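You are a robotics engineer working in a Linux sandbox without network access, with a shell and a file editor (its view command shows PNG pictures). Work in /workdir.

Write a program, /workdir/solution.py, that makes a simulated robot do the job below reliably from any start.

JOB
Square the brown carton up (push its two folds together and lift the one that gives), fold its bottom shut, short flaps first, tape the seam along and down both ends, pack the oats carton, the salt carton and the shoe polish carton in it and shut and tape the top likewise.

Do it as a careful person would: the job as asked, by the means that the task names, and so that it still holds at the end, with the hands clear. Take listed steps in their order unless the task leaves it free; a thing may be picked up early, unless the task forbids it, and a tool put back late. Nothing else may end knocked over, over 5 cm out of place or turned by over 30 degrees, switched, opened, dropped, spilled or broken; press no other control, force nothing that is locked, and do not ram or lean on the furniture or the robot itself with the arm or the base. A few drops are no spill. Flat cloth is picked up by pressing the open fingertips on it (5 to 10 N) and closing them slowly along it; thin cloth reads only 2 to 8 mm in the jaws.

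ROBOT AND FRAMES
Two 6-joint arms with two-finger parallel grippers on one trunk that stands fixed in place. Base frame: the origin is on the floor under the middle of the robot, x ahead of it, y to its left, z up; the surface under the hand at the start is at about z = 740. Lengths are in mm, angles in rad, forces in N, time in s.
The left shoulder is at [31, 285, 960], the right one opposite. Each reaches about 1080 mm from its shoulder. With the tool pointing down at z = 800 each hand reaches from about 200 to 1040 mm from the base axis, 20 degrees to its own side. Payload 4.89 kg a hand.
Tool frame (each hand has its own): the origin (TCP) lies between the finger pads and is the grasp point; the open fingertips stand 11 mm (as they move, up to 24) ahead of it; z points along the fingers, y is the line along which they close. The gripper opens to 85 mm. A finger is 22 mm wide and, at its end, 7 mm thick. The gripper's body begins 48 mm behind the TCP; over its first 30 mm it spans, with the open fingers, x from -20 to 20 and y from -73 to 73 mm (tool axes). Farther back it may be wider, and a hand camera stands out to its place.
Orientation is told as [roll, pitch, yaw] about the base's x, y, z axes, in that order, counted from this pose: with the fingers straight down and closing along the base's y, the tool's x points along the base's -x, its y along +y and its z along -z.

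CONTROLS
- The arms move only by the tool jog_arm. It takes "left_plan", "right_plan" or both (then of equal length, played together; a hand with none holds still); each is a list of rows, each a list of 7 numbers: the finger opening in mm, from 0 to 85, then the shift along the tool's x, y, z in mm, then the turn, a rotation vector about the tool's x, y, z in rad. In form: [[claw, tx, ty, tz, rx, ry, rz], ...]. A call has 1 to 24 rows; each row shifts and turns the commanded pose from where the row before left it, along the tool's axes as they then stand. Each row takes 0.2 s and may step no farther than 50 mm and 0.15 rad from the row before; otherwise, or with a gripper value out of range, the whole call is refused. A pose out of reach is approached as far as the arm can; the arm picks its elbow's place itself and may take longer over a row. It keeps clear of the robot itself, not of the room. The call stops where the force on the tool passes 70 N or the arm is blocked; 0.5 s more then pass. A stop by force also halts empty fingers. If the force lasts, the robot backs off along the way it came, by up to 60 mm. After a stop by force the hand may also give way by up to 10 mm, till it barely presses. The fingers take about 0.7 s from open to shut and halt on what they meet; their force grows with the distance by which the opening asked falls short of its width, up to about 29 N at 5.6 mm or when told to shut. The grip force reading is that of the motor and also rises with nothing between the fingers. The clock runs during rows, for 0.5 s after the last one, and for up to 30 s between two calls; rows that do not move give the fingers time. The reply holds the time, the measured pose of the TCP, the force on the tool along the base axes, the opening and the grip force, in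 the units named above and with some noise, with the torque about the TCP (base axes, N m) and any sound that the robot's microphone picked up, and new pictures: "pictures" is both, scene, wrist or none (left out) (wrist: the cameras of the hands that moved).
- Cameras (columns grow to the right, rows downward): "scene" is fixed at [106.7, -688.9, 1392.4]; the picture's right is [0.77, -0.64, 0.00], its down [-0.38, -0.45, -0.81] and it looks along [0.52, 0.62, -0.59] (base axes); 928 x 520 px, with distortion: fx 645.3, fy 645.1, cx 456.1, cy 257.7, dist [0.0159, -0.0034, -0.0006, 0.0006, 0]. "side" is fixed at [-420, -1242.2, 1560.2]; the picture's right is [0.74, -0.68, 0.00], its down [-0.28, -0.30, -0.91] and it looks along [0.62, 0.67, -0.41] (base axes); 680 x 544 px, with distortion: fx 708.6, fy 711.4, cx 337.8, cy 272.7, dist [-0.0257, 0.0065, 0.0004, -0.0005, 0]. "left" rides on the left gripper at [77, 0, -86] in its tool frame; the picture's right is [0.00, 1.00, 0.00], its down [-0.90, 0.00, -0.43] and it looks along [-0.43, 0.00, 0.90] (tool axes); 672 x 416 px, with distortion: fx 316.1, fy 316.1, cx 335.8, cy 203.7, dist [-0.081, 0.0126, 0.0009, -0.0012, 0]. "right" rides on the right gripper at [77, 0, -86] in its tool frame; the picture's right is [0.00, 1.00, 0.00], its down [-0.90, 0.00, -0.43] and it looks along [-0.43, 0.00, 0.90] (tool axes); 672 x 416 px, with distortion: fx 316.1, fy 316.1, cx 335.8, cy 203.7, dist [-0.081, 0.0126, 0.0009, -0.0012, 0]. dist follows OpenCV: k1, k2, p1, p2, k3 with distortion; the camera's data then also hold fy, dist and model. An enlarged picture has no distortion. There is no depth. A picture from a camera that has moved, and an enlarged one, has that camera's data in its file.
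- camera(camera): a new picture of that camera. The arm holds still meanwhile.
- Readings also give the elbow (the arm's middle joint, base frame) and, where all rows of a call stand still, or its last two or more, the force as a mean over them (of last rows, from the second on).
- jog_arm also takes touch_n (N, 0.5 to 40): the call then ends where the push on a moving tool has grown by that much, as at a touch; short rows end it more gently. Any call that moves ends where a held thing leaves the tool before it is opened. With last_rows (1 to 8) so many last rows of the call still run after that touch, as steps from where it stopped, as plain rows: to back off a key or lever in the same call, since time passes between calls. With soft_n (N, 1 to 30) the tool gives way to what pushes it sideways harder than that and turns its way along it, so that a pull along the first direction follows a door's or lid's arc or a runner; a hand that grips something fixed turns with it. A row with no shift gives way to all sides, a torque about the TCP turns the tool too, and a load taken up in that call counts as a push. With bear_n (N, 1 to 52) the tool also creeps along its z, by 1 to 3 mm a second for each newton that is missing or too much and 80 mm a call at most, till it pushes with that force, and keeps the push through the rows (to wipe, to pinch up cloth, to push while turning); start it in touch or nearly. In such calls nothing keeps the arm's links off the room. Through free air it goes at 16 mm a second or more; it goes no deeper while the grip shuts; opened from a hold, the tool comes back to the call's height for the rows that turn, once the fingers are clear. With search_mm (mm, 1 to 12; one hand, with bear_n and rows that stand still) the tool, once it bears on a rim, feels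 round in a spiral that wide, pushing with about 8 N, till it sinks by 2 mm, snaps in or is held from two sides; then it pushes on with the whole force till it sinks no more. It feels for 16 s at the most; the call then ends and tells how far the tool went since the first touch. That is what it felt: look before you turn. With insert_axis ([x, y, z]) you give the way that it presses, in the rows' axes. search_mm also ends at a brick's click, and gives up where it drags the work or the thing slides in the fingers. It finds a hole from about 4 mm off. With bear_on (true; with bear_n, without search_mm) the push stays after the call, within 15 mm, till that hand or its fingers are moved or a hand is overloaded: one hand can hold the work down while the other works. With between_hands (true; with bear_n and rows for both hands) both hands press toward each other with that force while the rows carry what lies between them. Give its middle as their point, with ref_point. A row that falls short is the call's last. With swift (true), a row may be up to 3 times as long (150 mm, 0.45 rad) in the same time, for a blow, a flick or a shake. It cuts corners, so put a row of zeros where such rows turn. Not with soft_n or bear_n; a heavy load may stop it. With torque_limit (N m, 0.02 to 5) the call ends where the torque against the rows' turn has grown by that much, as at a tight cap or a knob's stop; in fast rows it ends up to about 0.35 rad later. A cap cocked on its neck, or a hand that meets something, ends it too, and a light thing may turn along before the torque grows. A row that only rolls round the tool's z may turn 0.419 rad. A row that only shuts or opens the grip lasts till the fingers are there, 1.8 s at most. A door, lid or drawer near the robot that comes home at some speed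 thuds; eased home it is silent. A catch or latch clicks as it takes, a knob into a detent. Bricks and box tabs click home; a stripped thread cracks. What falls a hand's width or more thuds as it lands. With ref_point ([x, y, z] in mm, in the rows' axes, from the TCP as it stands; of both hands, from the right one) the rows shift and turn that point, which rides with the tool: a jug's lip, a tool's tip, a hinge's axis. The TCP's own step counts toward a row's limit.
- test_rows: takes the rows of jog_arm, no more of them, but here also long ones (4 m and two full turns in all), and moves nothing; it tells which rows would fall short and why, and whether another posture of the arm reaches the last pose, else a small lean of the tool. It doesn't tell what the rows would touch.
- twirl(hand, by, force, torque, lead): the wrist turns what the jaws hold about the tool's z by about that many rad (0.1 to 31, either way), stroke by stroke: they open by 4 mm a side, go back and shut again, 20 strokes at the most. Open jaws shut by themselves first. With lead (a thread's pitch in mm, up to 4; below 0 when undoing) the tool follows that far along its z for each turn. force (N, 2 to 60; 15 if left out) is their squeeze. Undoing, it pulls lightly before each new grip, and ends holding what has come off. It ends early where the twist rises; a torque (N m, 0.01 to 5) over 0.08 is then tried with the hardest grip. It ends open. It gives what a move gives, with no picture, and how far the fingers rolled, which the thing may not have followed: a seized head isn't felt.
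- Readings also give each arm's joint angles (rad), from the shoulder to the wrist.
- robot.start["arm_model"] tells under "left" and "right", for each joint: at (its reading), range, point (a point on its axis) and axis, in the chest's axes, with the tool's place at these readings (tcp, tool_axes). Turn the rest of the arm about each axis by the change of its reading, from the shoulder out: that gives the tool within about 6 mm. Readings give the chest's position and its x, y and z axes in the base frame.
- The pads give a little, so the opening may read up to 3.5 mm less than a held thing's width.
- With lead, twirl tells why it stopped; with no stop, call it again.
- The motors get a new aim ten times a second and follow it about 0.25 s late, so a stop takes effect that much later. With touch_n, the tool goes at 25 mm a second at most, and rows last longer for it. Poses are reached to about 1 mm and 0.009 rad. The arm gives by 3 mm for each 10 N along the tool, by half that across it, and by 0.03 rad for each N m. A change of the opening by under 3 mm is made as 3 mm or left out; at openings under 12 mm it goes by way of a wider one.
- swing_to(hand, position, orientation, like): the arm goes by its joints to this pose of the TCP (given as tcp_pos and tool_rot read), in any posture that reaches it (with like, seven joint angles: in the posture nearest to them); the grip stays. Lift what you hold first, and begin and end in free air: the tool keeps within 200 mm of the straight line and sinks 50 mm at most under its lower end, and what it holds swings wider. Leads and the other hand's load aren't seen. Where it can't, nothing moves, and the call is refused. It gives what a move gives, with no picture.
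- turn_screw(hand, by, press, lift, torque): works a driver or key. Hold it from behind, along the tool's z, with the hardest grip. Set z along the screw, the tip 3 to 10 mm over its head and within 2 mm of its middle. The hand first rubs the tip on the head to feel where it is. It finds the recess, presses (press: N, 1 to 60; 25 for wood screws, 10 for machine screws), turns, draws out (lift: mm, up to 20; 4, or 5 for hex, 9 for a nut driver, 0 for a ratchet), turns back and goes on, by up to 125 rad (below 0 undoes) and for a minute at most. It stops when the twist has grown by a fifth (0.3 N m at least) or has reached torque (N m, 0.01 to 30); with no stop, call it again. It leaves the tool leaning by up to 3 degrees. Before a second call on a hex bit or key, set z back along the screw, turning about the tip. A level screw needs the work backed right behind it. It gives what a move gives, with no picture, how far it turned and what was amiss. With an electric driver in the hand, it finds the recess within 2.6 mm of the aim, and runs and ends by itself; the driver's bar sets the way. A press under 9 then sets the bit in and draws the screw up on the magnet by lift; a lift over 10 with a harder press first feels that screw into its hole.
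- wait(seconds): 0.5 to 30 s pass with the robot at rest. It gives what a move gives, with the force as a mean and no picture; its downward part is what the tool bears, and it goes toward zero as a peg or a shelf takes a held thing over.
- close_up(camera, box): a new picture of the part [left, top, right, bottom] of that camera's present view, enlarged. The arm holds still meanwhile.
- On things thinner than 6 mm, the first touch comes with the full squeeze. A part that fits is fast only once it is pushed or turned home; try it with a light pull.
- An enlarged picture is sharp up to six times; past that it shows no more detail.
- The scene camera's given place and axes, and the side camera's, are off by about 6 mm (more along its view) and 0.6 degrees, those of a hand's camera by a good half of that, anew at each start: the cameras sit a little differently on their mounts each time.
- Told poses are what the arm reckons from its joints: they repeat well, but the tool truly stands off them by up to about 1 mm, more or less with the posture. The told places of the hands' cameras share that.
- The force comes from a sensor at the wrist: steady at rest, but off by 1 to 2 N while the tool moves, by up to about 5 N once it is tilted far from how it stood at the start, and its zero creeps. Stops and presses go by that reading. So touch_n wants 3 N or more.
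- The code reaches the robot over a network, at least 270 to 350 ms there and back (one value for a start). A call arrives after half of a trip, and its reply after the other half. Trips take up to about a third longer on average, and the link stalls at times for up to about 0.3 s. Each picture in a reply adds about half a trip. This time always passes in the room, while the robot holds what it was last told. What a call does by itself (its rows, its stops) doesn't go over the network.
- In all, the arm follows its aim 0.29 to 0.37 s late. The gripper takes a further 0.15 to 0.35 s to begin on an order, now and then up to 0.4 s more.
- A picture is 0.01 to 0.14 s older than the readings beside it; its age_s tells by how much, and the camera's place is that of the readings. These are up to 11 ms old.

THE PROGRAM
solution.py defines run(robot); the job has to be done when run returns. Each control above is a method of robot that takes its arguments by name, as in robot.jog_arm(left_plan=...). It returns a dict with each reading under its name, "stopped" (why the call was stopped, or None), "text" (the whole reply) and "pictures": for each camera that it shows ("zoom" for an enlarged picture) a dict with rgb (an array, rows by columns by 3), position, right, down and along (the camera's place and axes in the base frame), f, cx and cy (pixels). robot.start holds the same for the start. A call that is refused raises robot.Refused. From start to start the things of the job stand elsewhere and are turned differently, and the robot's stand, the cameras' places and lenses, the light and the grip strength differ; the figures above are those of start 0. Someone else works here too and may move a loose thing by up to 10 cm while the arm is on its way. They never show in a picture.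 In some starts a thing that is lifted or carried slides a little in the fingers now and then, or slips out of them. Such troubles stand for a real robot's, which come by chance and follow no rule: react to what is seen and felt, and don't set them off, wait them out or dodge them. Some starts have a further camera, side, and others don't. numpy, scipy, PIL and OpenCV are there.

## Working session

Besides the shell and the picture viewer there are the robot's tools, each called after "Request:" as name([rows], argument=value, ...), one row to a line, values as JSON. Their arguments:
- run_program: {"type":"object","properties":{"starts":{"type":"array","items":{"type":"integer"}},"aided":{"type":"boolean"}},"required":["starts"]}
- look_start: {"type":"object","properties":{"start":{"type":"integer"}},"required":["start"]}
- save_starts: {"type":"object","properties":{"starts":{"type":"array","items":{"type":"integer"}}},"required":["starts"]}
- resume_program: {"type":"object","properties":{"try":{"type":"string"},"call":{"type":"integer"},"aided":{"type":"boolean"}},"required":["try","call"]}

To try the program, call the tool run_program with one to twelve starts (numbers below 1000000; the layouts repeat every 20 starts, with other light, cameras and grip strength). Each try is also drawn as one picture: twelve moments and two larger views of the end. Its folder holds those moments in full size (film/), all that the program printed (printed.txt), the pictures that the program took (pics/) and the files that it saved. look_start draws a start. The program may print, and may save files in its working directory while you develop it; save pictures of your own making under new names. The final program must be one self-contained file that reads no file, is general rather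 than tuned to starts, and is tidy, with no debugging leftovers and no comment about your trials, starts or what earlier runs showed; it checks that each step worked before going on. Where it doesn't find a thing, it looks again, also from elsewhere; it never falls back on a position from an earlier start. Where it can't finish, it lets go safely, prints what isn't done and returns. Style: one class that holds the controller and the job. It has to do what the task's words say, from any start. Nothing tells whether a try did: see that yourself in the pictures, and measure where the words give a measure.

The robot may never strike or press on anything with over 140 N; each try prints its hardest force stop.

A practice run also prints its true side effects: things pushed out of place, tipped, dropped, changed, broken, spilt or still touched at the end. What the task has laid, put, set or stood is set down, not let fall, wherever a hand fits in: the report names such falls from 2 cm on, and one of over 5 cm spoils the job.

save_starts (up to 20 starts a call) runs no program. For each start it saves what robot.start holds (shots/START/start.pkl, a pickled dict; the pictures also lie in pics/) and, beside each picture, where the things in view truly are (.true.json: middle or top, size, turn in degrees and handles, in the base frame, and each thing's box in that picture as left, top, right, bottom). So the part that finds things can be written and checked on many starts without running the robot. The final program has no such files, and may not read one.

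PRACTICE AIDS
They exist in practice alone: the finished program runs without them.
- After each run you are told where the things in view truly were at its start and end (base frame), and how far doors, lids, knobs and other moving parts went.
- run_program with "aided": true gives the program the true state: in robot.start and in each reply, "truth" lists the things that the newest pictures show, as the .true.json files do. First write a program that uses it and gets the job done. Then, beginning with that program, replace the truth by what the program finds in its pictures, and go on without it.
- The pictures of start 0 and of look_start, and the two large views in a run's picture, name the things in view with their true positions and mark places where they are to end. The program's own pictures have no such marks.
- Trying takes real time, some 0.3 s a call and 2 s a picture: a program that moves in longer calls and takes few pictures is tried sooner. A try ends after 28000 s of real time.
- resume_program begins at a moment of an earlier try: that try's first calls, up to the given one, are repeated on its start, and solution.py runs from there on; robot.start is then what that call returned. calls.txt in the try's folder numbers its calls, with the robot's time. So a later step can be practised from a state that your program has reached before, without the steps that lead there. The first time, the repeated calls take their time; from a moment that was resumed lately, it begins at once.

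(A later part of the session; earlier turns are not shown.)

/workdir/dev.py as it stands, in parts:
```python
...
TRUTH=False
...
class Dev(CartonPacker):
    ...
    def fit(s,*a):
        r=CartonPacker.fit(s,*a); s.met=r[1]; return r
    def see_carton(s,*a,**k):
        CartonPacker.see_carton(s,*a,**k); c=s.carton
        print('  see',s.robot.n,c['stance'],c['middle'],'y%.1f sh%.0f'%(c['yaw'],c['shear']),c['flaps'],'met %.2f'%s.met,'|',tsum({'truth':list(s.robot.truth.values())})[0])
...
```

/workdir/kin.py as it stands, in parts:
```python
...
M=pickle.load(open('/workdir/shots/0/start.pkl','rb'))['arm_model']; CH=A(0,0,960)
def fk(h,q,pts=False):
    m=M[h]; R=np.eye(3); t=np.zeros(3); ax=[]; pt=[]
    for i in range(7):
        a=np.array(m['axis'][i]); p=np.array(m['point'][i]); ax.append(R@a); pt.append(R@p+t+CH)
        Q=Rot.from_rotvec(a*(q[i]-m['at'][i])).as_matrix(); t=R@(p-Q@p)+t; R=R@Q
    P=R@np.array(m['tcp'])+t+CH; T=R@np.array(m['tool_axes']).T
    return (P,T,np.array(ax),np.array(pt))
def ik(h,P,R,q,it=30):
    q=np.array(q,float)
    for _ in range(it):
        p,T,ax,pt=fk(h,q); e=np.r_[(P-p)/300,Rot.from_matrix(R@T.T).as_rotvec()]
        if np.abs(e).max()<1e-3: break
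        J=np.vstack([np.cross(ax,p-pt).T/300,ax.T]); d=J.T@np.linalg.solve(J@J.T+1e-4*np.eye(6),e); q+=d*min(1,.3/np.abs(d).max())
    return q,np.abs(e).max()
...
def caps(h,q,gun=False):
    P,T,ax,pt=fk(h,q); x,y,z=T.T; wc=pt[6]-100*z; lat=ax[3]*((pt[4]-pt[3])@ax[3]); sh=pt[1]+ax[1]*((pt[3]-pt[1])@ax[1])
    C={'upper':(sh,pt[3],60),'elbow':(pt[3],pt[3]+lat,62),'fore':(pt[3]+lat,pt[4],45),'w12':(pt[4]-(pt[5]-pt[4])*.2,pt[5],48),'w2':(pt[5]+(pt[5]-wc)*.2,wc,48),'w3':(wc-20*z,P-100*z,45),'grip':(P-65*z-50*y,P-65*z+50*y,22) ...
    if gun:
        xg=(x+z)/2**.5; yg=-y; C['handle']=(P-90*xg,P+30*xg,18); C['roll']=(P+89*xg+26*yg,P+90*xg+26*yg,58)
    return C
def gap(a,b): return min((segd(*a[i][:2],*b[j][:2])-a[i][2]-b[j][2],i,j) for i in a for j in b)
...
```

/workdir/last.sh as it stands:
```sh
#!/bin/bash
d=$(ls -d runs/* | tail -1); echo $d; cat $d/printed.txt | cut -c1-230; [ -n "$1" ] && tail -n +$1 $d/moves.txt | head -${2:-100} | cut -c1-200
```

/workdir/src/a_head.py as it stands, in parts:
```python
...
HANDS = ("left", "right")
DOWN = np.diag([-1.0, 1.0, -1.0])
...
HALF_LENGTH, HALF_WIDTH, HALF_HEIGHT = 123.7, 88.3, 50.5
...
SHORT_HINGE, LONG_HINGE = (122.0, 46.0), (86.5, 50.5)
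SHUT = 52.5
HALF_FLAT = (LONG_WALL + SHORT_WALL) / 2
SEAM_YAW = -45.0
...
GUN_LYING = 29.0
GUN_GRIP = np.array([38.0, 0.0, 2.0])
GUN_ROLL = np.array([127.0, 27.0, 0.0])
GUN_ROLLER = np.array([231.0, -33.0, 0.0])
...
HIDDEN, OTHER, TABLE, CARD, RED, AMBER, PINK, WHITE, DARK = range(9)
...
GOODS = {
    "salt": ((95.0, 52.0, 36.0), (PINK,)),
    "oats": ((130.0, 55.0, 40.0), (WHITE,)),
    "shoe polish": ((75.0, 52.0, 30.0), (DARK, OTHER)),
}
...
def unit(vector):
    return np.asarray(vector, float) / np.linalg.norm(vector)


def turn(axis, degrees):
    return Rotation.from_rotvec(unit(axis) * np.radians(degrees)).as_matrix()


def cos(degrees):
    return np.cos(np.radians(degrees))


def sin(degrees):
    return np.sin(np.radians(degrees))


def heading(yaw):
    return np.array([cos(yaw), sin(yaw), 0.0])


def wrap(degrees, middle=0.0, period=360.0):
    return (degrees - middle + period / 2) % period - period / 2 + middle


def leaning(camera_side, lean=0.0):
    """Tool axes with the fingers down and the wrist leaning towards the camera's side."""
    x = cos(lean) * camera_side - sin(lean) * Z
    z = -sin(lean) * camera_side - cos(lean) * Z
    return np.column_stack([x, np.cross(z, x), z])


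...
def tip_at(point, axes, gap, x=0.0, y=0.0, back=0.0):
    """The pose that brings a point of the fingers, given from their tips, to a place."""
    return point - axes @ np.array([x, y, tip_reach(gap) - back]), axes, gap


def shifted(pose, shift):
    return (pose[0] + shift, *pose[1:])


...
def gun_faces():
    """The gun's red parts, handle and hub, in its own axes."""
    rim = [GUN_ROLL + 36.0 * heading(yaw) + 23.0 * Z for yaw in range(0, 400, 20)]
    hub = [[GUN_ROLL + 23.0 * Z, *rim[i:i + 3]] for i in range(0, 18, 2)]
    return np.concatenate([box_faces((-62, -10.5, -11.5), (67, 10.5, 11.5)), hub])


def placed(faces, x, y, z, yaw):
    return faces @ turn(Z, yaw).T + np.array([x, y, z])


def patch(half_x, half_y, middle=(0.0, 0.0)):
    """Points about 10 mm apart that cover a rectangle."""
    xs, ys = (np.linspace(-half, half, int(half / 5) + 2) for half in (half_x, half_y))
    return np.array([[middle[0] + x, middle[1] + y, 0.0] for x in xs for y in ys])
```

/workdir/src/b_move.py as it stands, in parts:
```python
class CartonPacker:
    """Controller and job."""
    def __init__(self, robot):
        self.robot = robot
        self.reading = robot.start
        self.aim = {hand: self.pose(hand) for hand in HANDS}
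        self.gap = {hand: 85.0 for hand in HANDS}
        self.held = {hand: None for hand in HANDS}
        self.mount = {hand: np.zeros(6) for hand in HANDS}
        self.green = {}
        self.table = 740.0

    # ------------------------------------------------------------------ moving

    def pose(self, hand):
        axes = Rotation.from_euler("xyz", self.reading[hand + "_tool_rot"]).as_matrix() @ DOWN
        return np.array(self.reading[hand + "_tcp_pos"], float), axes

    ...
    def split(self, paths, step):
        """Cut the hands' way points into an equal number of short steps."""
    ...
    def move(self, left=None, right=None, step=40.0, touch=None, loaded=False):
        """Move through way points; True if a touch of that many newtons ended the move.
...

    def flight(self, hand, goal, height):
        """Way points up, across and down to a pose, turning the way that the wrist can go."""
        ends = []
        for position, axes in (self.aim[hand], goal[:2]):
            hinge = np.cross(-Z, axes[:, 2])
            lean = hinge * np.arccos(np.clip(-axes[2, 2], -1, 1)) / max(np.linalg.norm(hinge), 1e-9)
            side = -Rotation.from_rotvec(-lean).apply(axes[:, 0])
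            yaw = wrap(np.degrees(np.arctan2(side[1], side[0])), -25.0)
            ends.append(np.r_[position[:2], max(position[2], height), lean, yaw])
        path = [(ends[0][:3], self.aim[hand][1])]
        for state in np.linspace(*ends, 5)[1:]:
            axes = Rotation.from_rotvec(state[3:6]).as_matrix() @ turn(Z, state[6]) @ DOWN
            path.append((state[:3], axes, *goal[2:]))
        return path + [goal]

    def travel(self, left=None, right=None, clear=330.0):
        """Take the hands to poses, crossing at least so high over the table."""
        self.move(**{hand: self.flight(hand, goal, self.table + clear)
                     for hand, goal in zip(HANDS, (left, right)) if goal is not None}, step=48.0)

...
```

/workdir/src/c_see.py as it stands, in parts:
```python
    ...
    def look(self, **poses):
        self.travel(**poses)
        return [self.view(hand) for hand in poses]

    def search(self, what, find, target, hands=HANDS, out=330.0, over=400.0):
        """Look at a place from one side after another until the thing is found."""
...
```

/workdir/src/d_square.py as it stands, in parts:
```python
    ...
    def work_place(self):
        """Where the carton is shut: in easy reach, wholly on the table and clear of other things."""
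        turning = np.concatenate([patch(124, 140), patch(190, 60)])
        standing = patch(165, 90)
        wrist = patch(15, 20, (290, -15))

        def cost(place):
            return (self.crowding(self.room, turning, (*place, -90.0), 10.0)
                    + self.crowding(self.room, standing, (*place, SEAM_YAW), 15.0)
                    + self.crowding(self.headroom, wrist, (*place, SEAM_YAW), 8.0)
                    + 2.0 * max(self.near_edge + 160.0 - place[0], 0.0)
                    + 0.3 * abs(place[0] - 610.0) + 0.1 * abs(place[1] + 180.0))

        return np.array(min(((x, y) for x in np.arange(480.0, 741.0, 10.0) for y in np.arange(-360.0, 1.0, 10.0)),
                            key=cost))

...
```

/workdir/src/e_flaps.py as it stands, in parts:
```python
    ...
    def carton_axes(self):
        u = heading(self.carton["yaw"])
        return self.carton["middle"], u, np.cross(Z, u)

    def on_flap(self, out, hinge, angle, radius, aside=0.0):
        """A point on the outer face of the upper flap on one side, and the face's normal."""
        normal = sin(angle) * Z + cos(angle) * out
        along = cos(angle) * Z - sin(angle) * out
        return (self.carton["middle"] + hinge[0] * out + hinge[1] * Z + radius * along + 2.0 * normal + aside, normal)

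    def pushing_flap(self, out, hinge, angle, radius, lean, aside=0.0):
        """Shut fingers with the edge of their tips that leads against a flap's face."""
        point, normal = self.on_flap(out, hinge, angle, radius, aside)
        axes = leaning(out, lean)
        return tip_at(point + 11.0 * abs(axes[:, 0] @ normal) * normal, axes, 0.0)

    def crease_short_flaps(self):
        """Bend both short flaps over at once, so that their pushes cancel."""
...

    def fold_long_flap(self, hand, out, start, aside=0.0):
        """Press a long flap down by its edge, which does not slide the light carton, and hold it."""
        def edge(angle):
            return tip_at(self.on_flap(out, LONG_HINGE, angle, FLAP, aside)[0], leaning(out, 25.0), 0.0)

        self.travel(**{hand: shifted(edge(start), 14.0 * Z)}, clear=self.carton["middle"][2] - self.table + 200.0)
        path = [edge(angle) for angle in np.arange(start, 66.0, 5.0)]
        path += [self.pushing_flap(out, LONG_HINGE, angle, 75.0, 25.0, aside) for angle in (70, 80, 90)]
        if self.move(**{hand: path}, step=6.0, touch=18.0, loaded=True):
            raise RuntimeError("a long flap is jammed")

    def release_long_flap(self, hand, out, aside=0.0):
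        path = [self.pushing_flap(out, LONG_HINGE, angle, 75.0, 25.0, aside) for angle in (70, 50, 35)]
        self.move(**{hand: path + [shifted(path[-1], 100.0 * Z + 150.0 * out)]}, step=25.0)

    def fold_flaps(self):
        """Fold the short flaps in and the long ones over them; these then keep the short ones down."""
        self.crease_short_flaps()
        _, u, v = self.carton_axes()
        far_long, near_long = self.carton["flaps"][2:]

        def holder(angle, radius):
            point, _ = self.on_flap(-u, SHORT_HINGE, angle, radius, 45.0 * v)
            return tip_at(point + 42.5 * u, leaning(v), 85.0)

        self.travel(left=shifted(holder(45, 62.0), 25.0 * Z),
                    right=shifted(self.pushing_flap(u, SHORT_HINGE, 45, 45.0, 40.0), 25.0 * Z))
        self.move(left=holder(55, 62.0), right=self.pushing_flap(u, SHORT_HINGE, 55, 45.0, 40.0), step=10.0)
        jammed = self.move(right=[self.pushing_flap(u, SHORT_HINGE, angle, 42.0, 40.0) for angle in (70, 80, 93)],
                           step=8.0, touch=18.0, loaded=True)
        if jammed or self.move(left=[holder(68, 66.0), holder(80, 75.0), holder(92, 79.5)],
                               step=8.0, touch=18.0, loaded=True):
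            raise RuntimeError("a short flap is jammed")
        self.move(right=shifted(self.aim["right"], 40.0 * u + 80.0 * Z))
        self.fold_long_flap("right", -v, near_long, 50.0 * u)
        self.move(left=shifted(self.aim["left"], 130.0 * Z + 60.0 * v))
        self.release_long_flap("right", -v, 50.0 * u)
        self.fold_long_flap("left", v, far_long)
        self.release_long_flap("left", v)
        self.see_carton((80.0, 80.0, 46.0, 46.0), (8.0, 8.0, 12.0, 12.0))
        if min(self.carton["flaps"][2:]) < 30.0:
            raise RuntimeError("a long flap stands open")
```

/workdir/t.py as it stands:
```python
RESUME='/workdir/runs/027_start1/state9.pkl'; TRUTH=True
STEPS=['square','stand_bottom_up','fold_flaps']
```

Request:
resume_program(try="027_start1", call=9, aided=true)

```text
start 1: the program ran to its end; ended at 135 s after 45 calls; force stops 0; side effects: none; picture: runs/028_start1/film.png
truly, at the start (base frame, mm): brown carton middle [650.0, -183.0, 742.0], turned -81.0 degrees; oats carton middle [666.0, -9.0, 760.0], turned 177.0 degrees; brown carton inside top [606.0, -190.0, 828.0], turned -81.0 degrees; salt carton middle [691.0, 111.0, 758.0], turned -3.0 degrees; shoe polish carton middle [841.0, -98.0, 755.0], turned -175.0 degrees; brown carton right bottom flap middle [593.0, -399.0, 745.0], turned to -0.0 degrees (shut 90.0, open 0.0); brown carton back bottom flap middle [584.0, -365.0, 752.0], turned to 0.0 degrees (shut 90.0, open 0.0); brown carton right wall middle [682.0, -385.0, 745.0], turned to 2.0 degrees (shut 90.0, open 0.0); brown carton back wall middle [677.0, -351.0, 752.0], turned to 178.0 degrees (shut 90.0, open 0.0); eight tile middle [690.0, 360.0, 777.0], turned -90.0 degrees;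 seven tile middle [760.0, 360.0, 777.0], turned -90.0 degrees; red tape gun middle [772.0, -584.0, 769.0], turned 22.0 degrees; brown carton right top flap middle [771.0, -371.0, 745.0], turned to -0.0 degrees (shut 90.0, open 0.0); three tile middle [690.0, 410.0, 777.0], turned -90.0 degrees; brown carton back top flap middle [769.0, -336.0, 752.0], turned to 0.0 degrees (shut 90.0, open 0.0); six tile middle [760.0, 410.0, 777.0], turned -90.0 degrees
truly, at the end (base frame, mm): brown carton middle [598.0, -323.0, 876.0], turned -45.0 degrees; oats carton middle [666.0, -9.0, 760.0], turned 177.0 degrees; brown carton inside top [660.0, -262.0, 921.0], turned -45.0 degrees; salt carton middle [691.0, 111.0, 758.0], turned -3.0 degrees; shoe polish carton middle [841.0, -98.0, 755.0], turned -175.0 degrees; brown carton right bottom flap middle [724.0, -326.0, 951.0], turned to 49.2 degrees (shut 90.0, open 0.0); brown carton back bottom flap middle [724.0, -203.0, 970.0], turned to 0.0 degrees (shut 90.0, open 0.0); brown carton left bottom flap middle [598.0, -200.0, 951.0], turned to 49.6 degrees (shut 90.0, open 0.0); brown carton front bottom flap middle [598.0, -323.0, 970.0], turned to 0.0 degrees (shut 90.0, open 0.0); brown carton right wall middle [747.0, -350.0, 876.0], turned to 88.8 degrees (shut 90.0, open 0.0); brown carton back wall middle [724.0, -203.0, 876.0], turned to 91.2 degrees (shut 90.0, open 0.0); brown carton left wall middle [576.0, -176.0, 876.0], turned to 88.8 degrees (shut 90.0, open 0.0); brown carton right top flap middle [747.0, -350.0, 787.0], turned to -0.0 degrees (shut 90.0, open 0.0); brown carton left top flap middle [576.0, -176.0, 787.0], turned to 0.0 degrees (shut 90.0, open 0.0); brown carton back top flap middle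 [724.0, -204.0, 783.0], turned to 0.5 degrees (shut 90.0, open 0.0); brown carton front top flap middle [598.0, -323.0, 783.0], turned to 0.0 degrees (shut 90.0, open 0.0)
truly, parts that move: brown carton right bottom flap turns from 90 (shut) to 0 (open) degrees: -0 at the start, -0 to 97.2 on the way, 49.2 at the end; brown carton back bottom flap turns from 90 (shut) to 0 (open) degrees: 0 at the start, 0 to 0 on the way, 0 at the end; brown carton right wall turns from 90 (shut) to 0 (open) degrees: 2 at the start, 2 to 129.1 on the way, 88.8 at the end; brown carton back wall turns from 90 (shut) to 0 (open) degrees: 178 at the start, 50.9 to 178 on the way, 91.2 at the end; brown carton right top flap turns from 90 (shut) to 0 (open) degrees: -0 at the start, -0 to -0 on the way, -0 at the end; brown carton back top flap turns from 90 (shut) to 0 (open) degrees: 0 at the start, 0 to 0.5 on the way, 0.5 at the end; brown carton left bottom flap turns from 90 (shut) to 0 (open) degrees: 0 at the start, 0 to 97.4 on the way, 49.6 at the end; brown carton front bottom flap turns from 90 (shut) to 0 (open) degrees: 0 at the start, 0 to 0 on the way, 0 at the end
  see 33 lying [ 651.5 -339.9  829.1] y-84.4 sh75 [-0.2 -0.3  2.8 -1.8] met 0.83 | c[ 651.5 -338.5  825.5] y-85.0 t0 bw=105 lw=75 rw=75 
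square done at call 33
  see 47 bottom up [ 661.4 -261.9  877.4] y-44.4 sh90 [ 1.4  0.5  1.6 -0.9] met 0.93 | c[ 659.5 -261.   876. ] y-45.0 t90 bw=90 lw=90 rw=90 
stand_bottom_up done at call 47
  see 53 bottom up [ 663.4 -264.1  877.4] y-44.9 sh88 [49.2 47.2  1.2 -0.5] met 0.87 | c[ 661.5 -263.   876. ] y-45.0 t90 bw=91 lb=50 lw=89 rb=49 rw=89 
FAILED 54 a pose is out of reach ['fold_flaps', 'travel', 'move']
```

```bash
cd /workdir; ./last.sh 15 9
```

```text
runs/028_start1
  see 33 lying [ 651.5 -339.9  829.1] y-84.4 sh75 [-0.2 -0.3  2.8 -1.8] met 0.83 | c[ 651.5 -338.5  825.5] y-85.0 t0 bw=105 lw=75 rw=75 
square done at call 33
  see 47 bottom up [ 661.4 -261.9  877.4] y-44.4 sh90 [ 1.4  0.5  1.6 -0.9] met 0.93 | c[ 659.5 -261.   876. ] y-45.0 t90 bw=90 lw=90 rw=90 
stand_bottom_up done at call 47
  see 53 bottom up [ 663.4 -264.1  877.4] y-44.9 sh88 [49.2 47.2  1.2 -0.5] met 0.87 | c[ 661.5 -263.   876. ] y-45.0 t90 bw=91 lb=50 lw=89 rb=49 rw=89 
FAILED 54 a pose is out of reach ['fold_flaps', 'travel', 'move']
24 jog lift_fold<square | l[ 639 -184  765] F[-0.1  1.7 -1.3] g60 | r[ 664 -474  923] F[ 0.  -4.1  2.3] g60 c[ 652.  -333.   833.5] y-85.0 t2 bw=95 lw=85 rw=85 
25 jog lift_fold<square | l[ 638 -182  764] F[-0.1  1.8 -0.2] g60 | r[ 659 -414  922] F[ 1.9 -3.7  1.5] g60 c[ 649.  -304.   833.5] y-85.0 t3 bw=75 lw=105 rw=105 
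26 jog lift_fold<square | l[624 -13 999] F[0.2 0.2 0.6] g60 c[ 648.5 -302.5  826.5] y-85.0 t0 bw=78 lw=102 rw=102 
27 jog lift_fold<square | r[ 651 -337  888] F[ 1.6 -1.8 -0.1] g60 c[ 645.  -263.   809.5] y-85.0 t0 bw=51 lw=129 rw=129 
28 wai lift_fold<square c[ 645.5 -263.   809.5] y-85.0 t0 bw=51 lw=129 rw=129 
29 jog lift_fold<square | r[ 666 -509  895] F[ 0.4 -0.3 -0.5] g60 c[ 651.5 -338.5  825.5] y-85.0 t0 bw=105 lw=75 rw=75 
30 jog lift_fold<square | r[ 667 -525  955] F[ 0.1 -1.  -1. ] g60 c[ 651.5 -338.5  825.5] y-85.0 t0 bw=105 lw=75 rw=75 
31 jog travel<look | l[ 493 -183 1193] F[0.1 0.2 1. ] g85 | r[ 493 -499 1192] F[ 0.3  0.9 -0.5] g85 c[ 651.5 -338.5  825.5] y-85.0 t0 bw=105 lw=75 rw=75 
32 cam view<look c[ 651.5 -338.5  825.5] y-85.0 t0 bw=105 lw=75 rw=75 
```

```bash
cd /workdir; ./last.sh 54 1 | tail -1
cat > src/f_tape.py <<'E'
    # ------------------------------------------------------------------ taping

    def gun_pose(self, point, axes, at):
        """The right hand's pose that gives the held gun these axes, with one point of it at a place."""
        origin, held = self.gun_in_hand
        tool = axes @ held.T
        return at - tool @ (origin + held @ point), tool

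    def gun_on_table(self, height=0.0):
        return self.gun_pose(np.zeros(3), turn(Z, self.gun[2]), np.r_[self.gun[:2], self.table + GUN_LYING + height])

    def find_held_gun(self, views):
        """The gun's origin and axes in the tool's, for it may have slid or swung between the fingers."""
        position, tool = self.pose("right")

        def holding(values):
            axes = GUN_HELD @ turn(Y, values[3]) @ turn(Z, values[4])
            return GUN_HELD @ values[:3] - axes @ GUN_GRIP, axes

        def model(values):
            origin, axes = holding(values)
            return position + (origin + gun_faces() @ axes.T) @ tool.T

        values, met = self.fit(views, model, np.zeros(5), [8.0, 1.0, 5.0, 8.0, 1.0],
                               (RED, PINK), (TABLE, CARD, AMBER, OTHER, WHITE), (30, 18, 10, 5, 3))
        return holding(values) if met > 0.4 else None

    def fetch_gun(self):
        """Take the gun by its handle, from behind, so that it does not droop."""
        for _ in range(4):
            self.gun_in_hand = -GUN_HELD @ GUN_GRIP, GUN_HELD
            middle = placed(GUN_ROLL / 1.6, *self.gun[:2], self.table + GUN_LYING, self.gun[2])
            self.gun = self.search("tape gun", self.find_gun, middle, ("right",), out=200.0, over=340.0)
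            self.travel(right=(*self.gun_on_table(90.0), 60.0))
            seen = self.find_gun([self.view("right")])
            if seen is None or np.linalg.norm(seen[:2] - self.gun[:2]) > 12.0:
                continue
            self.move(right=self.gun_on_table(35.0))
            if not self.move(right=self.gun_on_table(), step=4.0, touch=6.0) and 17.0 < self.grip("right", 0.0) < 27.0:
                self.held["right"] = "gun"
                self.move(right=self.gun_on_table(60.0), step=10.0, loaded=True)
                return
            self.grip("right", 60.0)
            self.move(right=self.gun_on_table(90.0))
        raise RuntimeError("the tape gun could not be taken")

    def swing_gun(self, goal):
        """Carry the gun to a pose of the hand, high and well to the right of the carton."""
        aside = np.array([self.carton["middle"][0] - 40.0, min(self.carton["middle"][1] - 360.0, -520.0),
                          self.table + 430.0])
        path = self.flight("right", (aside, goal[1]), aside[2])[:-1]
        self.move(right=path + [(np.r_[goal[0][:2], max(goal[0][2], aside[2])], goal[1]), goal], step=30.0)

    def put_gun_back(self):
        self.swing_gun(self.gun_on_table(40.0))
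        self.move(right=self.gun_on_table(10.0), step=10.0)
        self.move(right=self.gun_on_table(-6.0), step=1.5, touch=4.0)
        self.held["right"] = None
        self.grip("right", 60.0)
        self.move(right=shifted(self.aim["right"], 90.0 * Z), step=15.0)

    def roller_at(self, along, height, tilt):
        """The roller over the seam line, by the carton's top; the tilt leans the handle to the near end."""
        middle, u, v = self.carton_axes()
        nose = sin(tilt) * u - cos(tilt) * Z
        axes = np.column_stack([nose, np.cross(-v, nose), -v])
        return self.gun_pose(GUN_ROLLER, axes, middle + along * u + (SHUT + height) * Z)

    def press(self, pose, direction, free, wanted, give):
        """Press the roller on with the wanted force; gives the depth for pose(depth) that does it."""
        depth = 0.0
        for _ in range(7):
            self.move(right=pose(depth), step=2.5, loaded=True)
            lack = wanted + (self.force("right") - free) @ direction
            if abs(lack) < 0.3 * wanted:
                return depth
            depth += give * lack
        raise RuntimeError("the roller does not bear on the carton")

    def lay_tape(self):
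        """Tape up the far end, along the seam and down the near end, while the left hand holds the carton."""
        middle, u, v = self.carton_axes()
        wall = HALF_LENGTH + 12.5

        def on_flaps(height):
            return tip_at(middle - 75.0 * u + (SHUT + height) * Z, leaning(-u, 25.0), 85.0, x=11)

        def on_top(height):
            return tip_at(middle + 50.0 * u + 55.0 * v + (SHUT + height) * Z, leaning(v, 25.0), 0.0, x=11)

        self.travel(left=on_flaps(70.0))
        self.move(left=on_flaps(-8.0), step=5.0, loaded=True)
        self.move(right=[self.roller_at(wall + 30.0, 40.0, -5.0), self.roller_at(wall + 12.0, -55.0, -5.0)], step=20.0)
        free = self.force("right")
        far = wall - self.press(lambda depth: self.roller_at(wall - depth, -55.0, -5.0), -u, free, 4.5, 1.6)
        self.move(right=[self.roller_at(far + along, height, -5.0)
                         for along, height in ((0, -2), (0, 6), (-2, 12), (-6, 16), (-13, 15))], step=4.0, loaded=True)
        top = 15.0 - self.press(lambda depth: self.roller_at(108.0, 15.0 - depth, -5.0), -Z, free, 7.0, 0.35)
        self.move(right=self.roller_at(40.0, top, -5.0), step=5.0, loaded=True)
        over = shifted(on_flaps(60.0), 110.0 * v)
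        self.move(left=[on_flaps(40.0), over, shifted(on_top(70.0), 70.0 * v - 50.0 * u)], loaded=True)
        self.move(right=self.roller_at(-112.0, top, -5.0), step=6.0, loaded=True)
        self.move(left=[on_top(30.0), on_top(6.0)], loaded=True)
        self.move(left=on_top(-6.0), step=3.0, loaded=True)
        self.move(right=[self.roller_at(along, top + height, tilt) for along, height, tilt in (
            (-120, 3, -5), (-130, 2, 15), (-140, -7, 40), (-144, -22, 60), (-146, -30, 60))], step=6.0, loaded=True)
        free = self.force("right")
        near = self.press(lambda depth: self.roller_at(depth - wall, -18.0, 60.0), u, free, 4.5, 0.7) - wall
        self.move(right=self.roller_at(near, -55.0, 60.0), step=4.0, loaded=True)
        self.move(right=self.roller_at(near - 2.0, -55.0, 32.0), step=4.0, loaded=True)
        self.move(right=[self.roller_at(near - 60.0, -55.0, 32.0), self.roller_at(near - 100.0, 60.0, 32.0)], step=8.0)
        self.move(left=shifted(on_top(120.0), 120.0 * v))

    def tape(self):
        self.fetch_gun()
        self.swing_gun(self.roller_at(190.0, 100.0, -5.0))
        self.gun_in_hand = self.find_held_gun([self.view("right")]) or self.gun_in_hand
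        self.see_carton(self.carton["flaps"], (8.0,) * 4, ("left",))
        self.lay_tape()
        self.put_gun_back()
        self.see_carton((90.0,) * 4, (3.0, 3.0, 10.0, 10.0))

E
cat > src/g_pack.py <<'E'
    # ------------------------------------------------------------------ packing

    def take_good(self, name, beyond):
        """Grip a good across its width, a little beyond its middle as seen from the hand's camera."""
        length, width, height = GOODS[name][0]
        for _ in range(4):
            place = self.goods[name]
            place = self.goods[name] = self.search(
                name + " carton", lambda views: self.find_good(views, name, place),
                np.r_[place[:2], self.table + height], ("left",), out=110.0, over=330.0)
            yaw = min(place[2] + np.array([0.0, 180.0]), key=lambda yaw: (
                self.crowding(self.headroom, patch(20, 25, (80, 0)), (*place[:2], yaw), 10.0)
                + 0.1 * abs(wrap(yaw - 160.0))))

            def grasp(place, rise):
                side = heading(wrap(place[2], yaw, 180.0))
                return np.r_[place[:2], self.table + 27.0 + rise] - beyond * side, leaning(side), width + 19.0

            self.travel(left=grasp(place, 120.0))
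            seen = self.find_good([self.view("left")], name, place)
            if seen is None or np.linalg.norm(seen[:2] - place[:2]) > 12.0:
                self.goods[name] = place if seen is None else seen
                continue
            self.move(left=grasp(seen, height))
            if not self.move(left=grasp(seen, 0.0), step=4.0, touch=6.0):
                if abs(self.grip("left", width - 8.0) - width + 1.5) < 4.0:
                    self.held["left"] = name
                    return
            self.grip("left", width + 19.0)
            self.move(left=shifted(self.aim["left"], 100.0 * Z))
        raise RuntimeError(f"the {name} carton could not be taken")

    def pack_good(self, name, along, rest):
        """Set a good down across the carton, on something so high over its floor."""
        self.see_carton()
        middle, u, v = self.carton_axes()
        self.take_good(name, 14.0)
        spot = np.r_[middle[:2], self.table + FLOOR + rest + 27.0] + along * u - 19.0 * v
        self.travel(left=(spot + (200.0 - rest) * Z, leaning(v)), clear=260.0)
        if self.move(left=(spot + 14.0 * Z, leaning(v)), step=5.0, touch=6.0):
            raise RuntimeError(f"the {name} carton does not go in")
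        self.feel_down("left", 22.0)
        self.held["left"] = None
        self.grip("left", GOODS[name][0][1] + 12.0)
        self.move(left=shifted(self.aim["left"], (210.0 - rest) * Z), step=20.0)

    def pack(self):
        self.pack_good("oats", 33.0, 0.0)
        self.pack_good("salt", -37.0, 0.0)
        self.pack_good("shoe polish", 33.0, GOODS["oats"][0][2])
E
python - <<'E'
s=open('/workdir/src/a_head.py').read()
s=s.replace("SHUT = 52.5\n","SHUT, FLOOR = 52.5, 8.5\n").replace("GUN_ROLL = ","GUN_HELD = np.array([[1.0, 0.0, 1.0], [0.0, -2 ** 0.5, 0.0], [1.0, 0.0, -1.0]]) / 2 ** 0.5\nGUN_ROLL = ",1)
open('/workdir/src/a_head.py','w').write(s)
E
cat > tmp/dry.py <<'E'
import sys,glob,inspect; sys.path[:0]=['/workdir','/workdir/tmp']
import kin, numpy as np
exec(''.join(open(f).read() for f in sorted(glob.glob('/workdir/src/*.py'))))
RG={h:np.degrees(kin.M[h]['range']) for h in HANDS}
class Sim:
    def __init__(s):
        s.q={h:np.array(kin.M[h]['at']) for h in HANDS}; s.c={h:kin.fk(h,s.q[h])[:2] for h in HANDS}; s.g={h:85 for h in HANDS}; s.start=s.rd(); s.bad={}
    def rd(s):
        o={'stopped':None}
        for h in HANDS: o.update({h+'_tcp_pos':s.c[h][0],h+'_tool_rot':Rotation.from_matrix(s.c[h][1]@DOWN).as_euler('xyz'),h+'_ft_force':np.zeros(3),h+'_finger_gap':s.g[h]})
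        return o
    def note(s,k,v):
        st=[x for x in inspect.stack(0)[2:9] if x.function not in('move','flanking','travel','jog_arm','look','search','<module>','<dictcomp>','trial')]
        k=(st[0].function,k); s.bad[k]=min(s.bad.get(k,999),v)
    def wait(s,**k): return s.rd()
    def jog_arm(s,left_plan=None,right_plan=None,**k):
        P={h:p for h,p in zip(HANDS,(left_plan,right_plan)) if p}; n=len(next(iter(P.values()))); acc=0
        for i in range(n):
            for h,p in P.items():
                r=np.array(p[i]); assert np.linalg.norm(r[1:4])<=50 and np.linalg.norm(r[4:])<=.15
                c,R=s.c[h]; s.c[h]=(c+R@r[1:4],R@Rotation.from_rotvec(r[4:]).as_matrix()); s.g[h]=r[0]; acc+=np.linalg.norm(r[1:4])+200*np.linalg.norm(r[4:])
            if acc<45 and i<n-1: continue
            acc=0
            for h in P:
                q0=s.q[h]; q,e=kin.ik(h,*s.c[h],q0,12); D=np.degrees(q)
                if e>5e-3: s.note(h[0]+' reach',-e*300); continue
                s.q[h]=q
                for j in(0,1,3,4,5,6):
                    m=min(D[j]-RG[h][j,0],RG[h][j,1]-D[j])
                    if m<(12 if j==3 else 6): s.note(h[0]+' q%d'%(j+1),m)
                m=abs(wrap(D[5],0,180))
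                if m<12: s.note(h[0]+' sing',m)
            C={h:kin.caps(h,s.q[h],h=='right' and s.p.held['right']) for h in HANDS}; g=kin.gap(C['left'],C['right'])
            if g[0]<12: s.note('arms %s/%s'%g[1:],g[0])
            for h in P:
                for nme in('fore','w12','w2','w3','elbow'):
                    a,b,r=C[h][nme]
                    for t in np.linspace(0,1,5):
                        x=a+(b-a)*t
                        if x[2]-r<815 and x[0]>340: s.note(h[0]+' low '+nme,x[2]-r-740)
                        if s.p.foot and -480<x[1]<20+r:
                            zz=np.clip(x[2],740,1005); d=np.hypot(max(s.p.foot+(zz-740)*.42-x[0],0)*.92,x[2]-zz)-r
                            if d<15: s.note(h[0]+' leaf '+nme,d)
                        k=s.p.carton
                        if k and k['stance']!='lying':
                            l=turn(Z,-k['yaw'])@(x-k['middle']); d=np.linalg.norm(np.maximum(abs(l)-[124,88,137 if s.p.open else 55],0))-r
                            if d<10: s.note(h[0]+' box '+nme,d)
        return s.rd()
class Dry(CartonPacker):
    carton=None; open=True; foot=None
    def view(s,h): return None
    def find_carton(s,v,g,f,sp): return dict(g,flaps=np.array(f))
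    def find_gun(s,v): return s.gun
    def find_held_gun(s,v): return None
    def find_good(s,v,n,near=None): return s.goods[n]
    def feel_down(s,h,d): s.move(**{h:shifted(s.aim[h],-10*Z)}); return 10.
    def press(s,pose,d,f,w,g): s.open=False; s.move(right=pose(5)); return 5.
    def work_place(s): return s.wp
    def crowding(s,*a): return 0
    def force(s,h): s.k=getattr(s,'k',0)+1; return heading(s.carton['yaw'])*(20 if h=='right' and s.k%4==3 else 0)
    def grip(s,h,g): CartonPacker.grip(s,h,g); return 22 if g==0 else g+6.5
    def handle(s,m): s.k=0; s.open=True; CartonPacker.handle(s,m)
def trial(wp,gun,foot,steps):
    r=Sim(); p=r.p=Dry(r); p.wp=np.array(wp,float); p.gun=np.array(gun,float); p.foot=foot; p.headroom=None
    p.goods={'oats':np.array([870,50,110.]),'salt':np.array([420,170,-10.]),'shoe polish':np.array([640,300,-70.])}
    p.carton={'stance':'lying','middle':np.array([wp[0]+30,wp[1]-70,828.]),'yaw':-90.,'shear':76}; p.see_carton()
    for st in steps: getattr(p,st)()
    print(wp,'; '.join('%s %s %.0f'%(*k,v) for k,v in r.bad.items()),flush=True)
if __name__=='__main__':
    S=sys.argv[1].split(',') if len(sys.argv)>1 else ['stand_bottom_up','fold_flaps','tape','stand_upright','pack','fold_flaps','tape']
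    for wp,gun,foot in(((530,-200),(540,-620,28),740),((610,-180),(580,-700,10),830),((660,-262),(690,-635,22),890),((660,-130),(670,-500,30),900)): trial(wp,gun,foot,S)
E
time python tmp/dry.py
```

```text
FAILED 54 a pose is out of reach ['fold_flaps', 'travel', 'move']
(530, -200) handle r q4 9; handle l box w3 -13; handle r box w3 -13; crease_short_flaps l box w3 -18; crease_short_flaps r box w3 -18; crease_short_flaps arms w2/w2 11; fold_flaps r box w3 -8; fold_flaps l box w3 -27; fold_long_flap r box w3 -13; fold_long_flap l box w3 -13; fetch_gun r low w3 57; grip r low w3 51; lay_tape l box w3 -33; put_gun_back r low w3 51; take_good l q4 -1; take_good l reach -31; take_good l leaf w3 -45; take_good l leaf w2 -44; grip l leaf w2 -44; grip l leaf w3 -45; pack_good l leaf w2 3; pack_good l leaf w3 -45; pack_good l q4 10; pack_good l reach -20; pack_good l box w3 -45; feel_down l box w3 -45; grip l box w3 -45
(610, -180) handle l low w2 58; handle l box w3 -13; handle r box w3 -13; crease_short_flaps l box w3 -18; crease_short_flaps r box w3 -18; fold_flaps r box w3 -8; fold_flaps l box w3 -27; fold_long_flap r box w3 -13; fold_long_flap l box w3 -13; release_long_flap l reach -26; see_carton l reach -44; fetch_gun r low w3 57; grip r low w3 51; lay_tape l box w3 -33; lay_tape l q4 -7; lay_tape l reach -44; put_gun_back r low w3 51; see_carton l q4 -120; handle l q4 -121; handle l low elbow -140; handle l low fore -123; handle l q2 -45; see_carton l q2 -24; see_carton l low fore -63; see_carton l low elbow -80; take_good l q4 -94; take_good l reach -31; take_good l leaf w3 -37; take_good l leaf w2 13; grip l leaf w2 13; grip l leaf w3 -37; pack_good l leaf w3 -19; pack_good l q4 9; pack_good l reach -20; pack_good l box w3 -45; feel_down l box w3 -45; grip l box w3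 -45; crease_short_flaps l q4 1; release_long_flap l q4 10
(660, -262) handle l low w2 58; handle l box w3 -13; handle r box w3 -13; crease_short_flaps arms w2/w2 0; crease_short_flaps l box w3 -18; crease_short_flaps r box w3 -18; fold_flaps l reach -39; fold_flaps r box w3 -8; fold_long_flap r box w3 -13; fold_long_flap l reach -48; release_long_flap l reach -86; see_carton l reach -92; see_carton l q4 -86; fetch_gun r low w3 57; grip r low w3 51; lay_tape l box w3 -33; lay_tape l reach -92; put_gun_back r low w3 51; take_good l q4 -134; take_good l reach -31; grip l q4 -134; pack_good l q4 -132; pack_good l reach -57; feel_down l reach -21; grip l reach -21; take_good l q2 -30; take_good l low fore -130; take_good l low elbow -147; grip l q2 -30; grip l low fore -123; pack_good l q2 -22; pack_good l low fore -121; pack_good l low elbow -138; pack_good l box w3 -45; feel_down l q4 -43; feel_down l low fore 64; feel_down l box w3 -45; feel_down l low elbow 47; grip l box w3 -45; grip l low elbow -140; crease_short_flaps l reach -63; crease_short_flaps l q4 -73; crease_short_flaps l low elbow 43; crease_short_flaps l low fore 60; fold_flaps l q4 -82; fold_flaps l box w3 -27; fold_long_flap l box w3 -27; fold_long_flap l q4 -15; release_long_flap l box w3 -13; see_carton l box w3 -13; lay_tape l q4 -79; lay_tape l low elbow -40; lay_tape l q2 -9; lay_tape l low fore -23
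(660, -130) handle l low w2 58; handle l box w3 -13; handle r box w3 -13; crease_short_flaps l box w3 -18; crease_short_flaps r box w3 -18; fold_flaps r box w3 -8; fold_flaps l box w3 -27; fold_long_flap r box w3 -13; fold_long_flap l reach -4; fold_long_flap l box w3 -13; release_long_flap l reach -49; see_carton l reach -55; see_carton l q4 4; fetch_gun r low w3 57; grip r low w3 51; lay_tape l box w3 -33; lay_tape l q4 10; lay_tape l reach -54; put_gun_back r low w3 51; handle r low w2 72; take_good l q4 -1; take_good l reach -31; pack_good l q4 10; pack_good l reach -20; pack_good l box w3 -45; feel_down l box w3 -45; grip l box w3 -45; crease_short_flaps l q4 6; release_long_flap l q4 7
real	0m18.582s
user	0m18.532s
sys	0m0.124s
```

```bash
cd /workdir; python - <<'E'
import kin,numpy as np
for h in('left','right'):
    m=kin.M[h]; P,T,ax,pt=kin.fk(h,np.array(m['at'])); print(h,P); print(np.c_[pt,ax*100,np.degrees(m['range'])].round())
E
sed -n 54p runs/028_start1/moves.txt; tail -1 runs/028_start1/moves.txt | cut -c1-150
```

```text
left [ 529.8  183.6 1077.1]
[[  60.  420.  960.    0.    0. -100. -170.  170.]
 [  32.  285.  960.   21.   98.    0.  -95.  112.]
 [  32.  285.  960.    0.    0.    0.    0.    0.]
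 [  80.  409. 1384.   21.   98.    0.    2.  164.]
 [ 458.  329. 1319.  -21.  -98.    0.  -66.  273.]
 [ 431.  204. 1319.   98.  -21.    0. -170.  170.]
 [ 530.  184. 1219.   -0.    0.  100. -175.  175.]]
right [ 577.8 -332.1 1042.3]
[[  60. -420.  960.    0.    0.  100. -170.  170.]
 [  72. -283.  960.    9.  100.    0.  -95.  112.]
 [  72. -283.  960.    0.    0.    0.    0.    0.]
 [  89. -416. 1384.    9.  100.    0.    2.  164.]
 [ 467. -450. 1284.   -9. -100.    0.  -66.  273.]
 [ 478. -323. 1284. -100.    9.   -0. -170.  170.]
 [ 578. -332. 1184.    0.    0. -100. -175.  175.]]
54 jog travel<fold_flaps | l[ 650 -194 1088] F[ 0.6 -0.1 -0.1] g85 | r[ 719 -348 1086] F[-0.8  1.   0.5] g0 c[ 661.5 -263.   876. ] y-45.0 t90 bw=91 l
```

```bash
cd /workdir; python - <<'E'
def sub(f,*pairs):
    s=open(f).read()
    for a,b in pairs:
        assert a in s,(f,a); s=s.replace(a,b)
    open(f,'w').write(s)
sub('src/b_move.py',("        self.table = 740.0\n","""        self.table = 740.0
        chest = np.array(robot.start["chest position"], float)
        self.shoulder = {hand: chest + robot.start["arm_model"][hand]["point"][0] for hand in HANDS}
"""),
("    def flight(self, hand, goal, height):",'''    def stretch(self, hand, pose):
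        """The distance from the shoulder to the forearm's end in a pose, and the way the arm points."""
        wrist = pose[0] - 242.0 * pose[1][:, 2] - self.shoulder[hand]
        aside = np.arcsin(min(133.0 / np.hypot(*wrist[:2]), 1.0)) * (1 if hand == "left" else -1)
        way = heading(np.degrees(np.arctan2(wrist[1], wrist[0]) + aside))
        end = wrist - 100.0 * unit(np.cross(pose[1][:, 2], np.cross(Z, way)))
        return np.hypot(end @ way, end[2]), way

    def within_reach(self, hand, pose):
        """A pose in free air, moved level as far as it takes for the arm to reach it with ease."""
        for _ in range(3):
            stretch, way = self.stretch(hand, pose)
            pose = shifted(pose, (np.clip(stretch, 230.0, 800.0) - stretch) * way)
        return pose

    def flight(self, hand, goal, height):'''),
("        return path + [goal]\n","        return [self.within_reach(hand, pose) for pose in path] + [goal]\n"))
sub('src/c_see.py',("        self.travel(**poses)\n","        self.travel(**{hand: self.within_reach(hand, pose) for hand, pose in poses.items()})\n"))
sub('src/d_square.py',("""                    + 2.0 * max(self.near_edge + 160.0 - place[0], 0.0)
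""","""                    + 0.5 * max(self.near_edge + 160.0 - place[0], 0.0)
                    + 5.0 * max(self.near_edge + 125.0 - place[0], 0.0)
                    + 2.0 * max(np.linalg.norm(place - self.shoulder["left"][:2]) - 850.0, 0.0)
"""),("np.concatenate([patch(124, 140), patch(190, 60)])","np.concatenate([patch(124, 140), patch(175, 55)])"),("0.3 * abs(place[0] - 610.0)","0.3 * abs(place[0] - 600.0)"))
s=open('src/e_flaps.py').read(); a=s.index("    def release_long_flap"); b=s.index("        self.see_carton((80.0")
s=s[:a]+'''    def release_long_flap(self, hand, out, aside):
        path = [self.pushing_flap(out, LONG_HINGE, angle, 75.0, 25.0, aside) for angle in (70, 50, 35)]
        self.move(**{hand: path + [shifted(path[-1], 70.0 * Z + 40.0 * out + 3.0 * aside)]}, step=25.0)

    def fold_flaps(self):
        """Fold the short flaps in and the long ones over them; these then keep the short ones down."""
        self.crease_short_flaps()
        _, u, v = self.carton_axes()
        far_long, near_long = self.carton["flaps"][2:]

        def pusher(angle, radius):
            return self.pushing_flap(-u, SHORT_HINGE, angle, radius, 40.0)

        def holder(angle, radius):
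            point, _ = self.on_flap(u, SHORT_HINGE, angle, radius, -45.0 * v)
            return tip_at(point - 42.5 * u, leaning(-v), 85.0)

        self.travel(left=shifted(pusher(45, 45.0), 25.0 * Z), right=shifted(holder(45, 62.0), 25.0 * Z))
        self.move(left=pusher(52, 45.0), right=holder(52, 62.0), step=10.0)
        jammed = self.move(left=[pusher(angle, 42.0) for angle in (70, 80, 93)], step=8.0, touch=18.0, loaded=True)
        if jammed or self.move(right=[holder(68, 66.0), holder(80, 75.0), holder(92, 79.5)],
                               step=8.0, touch=18.0, loaded=True):
            raise RuntimeError("a short flap is jammed")
        self.move(left=shifted(self.aim["left"], -40.0 * u + 80.0 * Z))
        self.fold_long_flap("left", v, far_long, -50.0 * u)
        self.move(right=shifted(self.aim["right"], 130.0 * Z - 60.0 * v))
        self.release_long_flap("left", v, -50.0 * u)
        self.fold_long_flap("right", -v, near_long, 0.0 * u)
        self.release_long_flap("right", -v, 0.0 * u)
'''+s[b:]
s=s.replace("def fold_long_flap(self, hand, out, start, aside=0.0)","def fold_long_flap(self, hand, out, start, aside)")
open('src/e_flaps.py','w').write(s)
s=open('src/f_tape.py').read(); a=s.index("    def press(self"); b=s.index("    def tape(self)")
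s=s[:a]+'''    def press(self, hand, pose, direction, free, wanted, give):
        """Press on the carton with the wanted force; gives the depth for pose(depth) that does it."""
        depth = 0.0
        for _ in range(8):
            self.move(**{hand: pose(depth)}, step=3.0, loaded=True)
            lack = wanted + (self.force(hand) - free) @ direction
            if abs(lack) < 0.3 * wanted:
                return depth
            depth += give * lack
        raise RuntimeError("the carton is not where it was seen")

    def lay_tape(self):
        """Tape up the far end, along the seam and down the near end, while the left hand holds the carton."""
        middle, u, v = self.carton_axes()
        wall = HALF_LENGTH + 12.5

        def on_flaps(height):
            return tip_at(middle - 75.0 * u + (SHUT + height) * Z, leaning(-u, 25.0), 85.0, x=11)

        def on_top(height):
            return tip_at(middle - 20.0 * u + 70.0 * v + (SHUT + height) * Z,
                          leaning(turn(Z, 30.0) @ v, 25.0), 0.0, x=11)

        self.travel(left=on_flaps(70.0))
        free = self.force("left")
        self.move(left=on_flaps(0.0), step=5.0, loaded=True)
        self.press("left", lambda depth: on_flaps(-4.0 - depth), -Z, free, 12.0, 0.4)
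        self.move(right=[self.roller_at(wall + 30.0, 40.0, -5.0), self.roller_at(wall + 12.0, -55.0, -5.0)], step=20.0)
        free = self.force("right")
        far = wall - self.press("right", lambda depth: self.roller_at(wall - depth, -55.0, -5.0), -u, free, 4.5, 1.6)
        self.move(right=[self.roller_at(far + along, height, -5.0)
                         for along, height in ((0, -2), (0, 6), (-2, 12), (-6, 16), (-13, 15))], step=4.0, loaded=True)
        top = 14.0 - self.press("right", lambda depth: self.roller_at(108.0, 14.0 - depth, -5.0), -Z, free, 7.0, 0.35)
        self.move(right=self.roller_at(40.0, top, -5.0), step=5.0, loaded=True)
        self.move(left=[on_flaps(30.0), shifted(on_top(40.0), -50.0 * u + 20.0 * v), on_top(12.0)], step=25.0)
        free = self.force("left")
        self.press("left", lambda depth: on_top(-2.0 - depth), -Z, free, 12.0, 0.3)
        self.move(right=self.roller_at(-112.0, top, -5.0), step=6.0, loaded=True)
        self.move(right=[self.roller_at(along, top + height, tilt) for along, height, tilt in (
            (-120, 3, -5), (-130, 2, 15), (-140, -7, 40), (-144, -22, 60), (-146, -30, 60))], step=6.0, loaded=True)
        free = self.force("right")
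        near = self.press("right", lambda depth: self.roller_at(depth - wall, -18.0, 60.0), u, free, 4.5, 0.7) - wall
        self.move(right=self.roller_at(near, -55.0, 60.0), step=4.0, loaded=True)
        self.move(right=self.roller_at(near - 2.0, -55.0, 32.0), step=4.0, loaded=True)
        self.move(right=self.roller_at(near - 50.0, -45.0, 32.0), step=8.0)
        self.move(left=shifted(on_top(100.0), 150.0 * Y))
        self.move(right=self.roller_at(near - 50.0, 60.0, 20.0), step=20.0)

'''+s[b:]
open('src/f_tape.py','w').write(s)
sub('src/g_pack.py',('''        self.travel(left=(spot + (200.0 - rest) * Z, leaning(v)), clear=260.0)
        if self.move(left=(spot + 14.0 * Z, leaning(v)), step=5.0, touch=6.0):''','''        axes = turn(v, -np.clip(self.stretch("left", (spot, leaning(v)))[0] - 790.0, 0.0, 40.0) / 4) @ leaning(v)
        above = self.within_reach("left", (spot + (205.0 - rest) * Z, axes))
        self.travel(left=above, clear=245.0)
        if self.move(left=(spot + 14.0 * Z, axes), step=5.0, touch=6.0):'''),
('''self.move(left=shifted(self.aim["left"], (210.0 - rest) * Z), step=20.0)''','''self.move(left=[shifted(self.aim["left"], 30.0 * Z), above], step=20.0)'''),
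('"oats", 33.0','"oats", -38.0'),('"salt", -37.0','"salt", 32.0'),('"shoe polish", 33.0','"shoe polish", -38.0'))
sub('kin.py',("'w3':(wc-20*z,P-100*z,45)","'w3':(wc-20*z,P-135*z,40)"))
sub('tmp/dry.py',("s.start=s.rd();","s.start=dict(s.rd(),arm_model=kin.M,**{'chest position':[0,0,960]});"),("def press(s,pose,d,f,w,g): s.open=False; s.move(right=pose(5))","def press(s,h,pose,d,f,w,g): s.open=False; s.move(**{h:pose(5)})"),("((660,-262),(690,-635,22),890),((660,-130)","((630,-265),(690,-720,22),890),((630,-130)"),("if s.p.foot and -480","if s.p.foot and x[0]<s.p.foot+60 and -480"),("x[2]-r<815","x[2]-r<790"))
E
python tmp/dry.py
```

```text
(530, -200) handle r q4 9; handle l box w3 9; handle r box w3 9; crease_short_flaps arms w2/w2 11; lay_tape arms cam/roll 5; lay_tape arms grip/roll -0; take_good l leaf w2 10; grip l leaf w2 10; pack_good l box w3 -40; feel_down l box w3 -40; grip l box w3 -40
(610, -180) handle l box w3 9; handle r box w3 9; lay_tape arms cam/roll 5; lay_tape arms grip/roll -0; take_good l leaf w3 -19; take_good l leaf w2 13; grip l leaf w2 13; grip l leaf w3 -19; pack_good l box w3 -40; feel_down l box w3 -40; grip l box w3 -40
(630, -265) handle l box w3 9; handle r box w3 9; crease_short_flaps arms w2/w2 -0; lay_tape arms cam/roll 5; lay_tape arms grip/roll -0; pack_good l box w3 -40; feel_down l box w3 -40; grip l box w3 -40
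(630, -130) handle l box w3 9; handle r box w3 9; lay_tape arms cam/roll 5; lay_tape arms grip/roll -0; pack_good l box w3 -40; feel_down l box w3 -40; grip l box w3 -40
```

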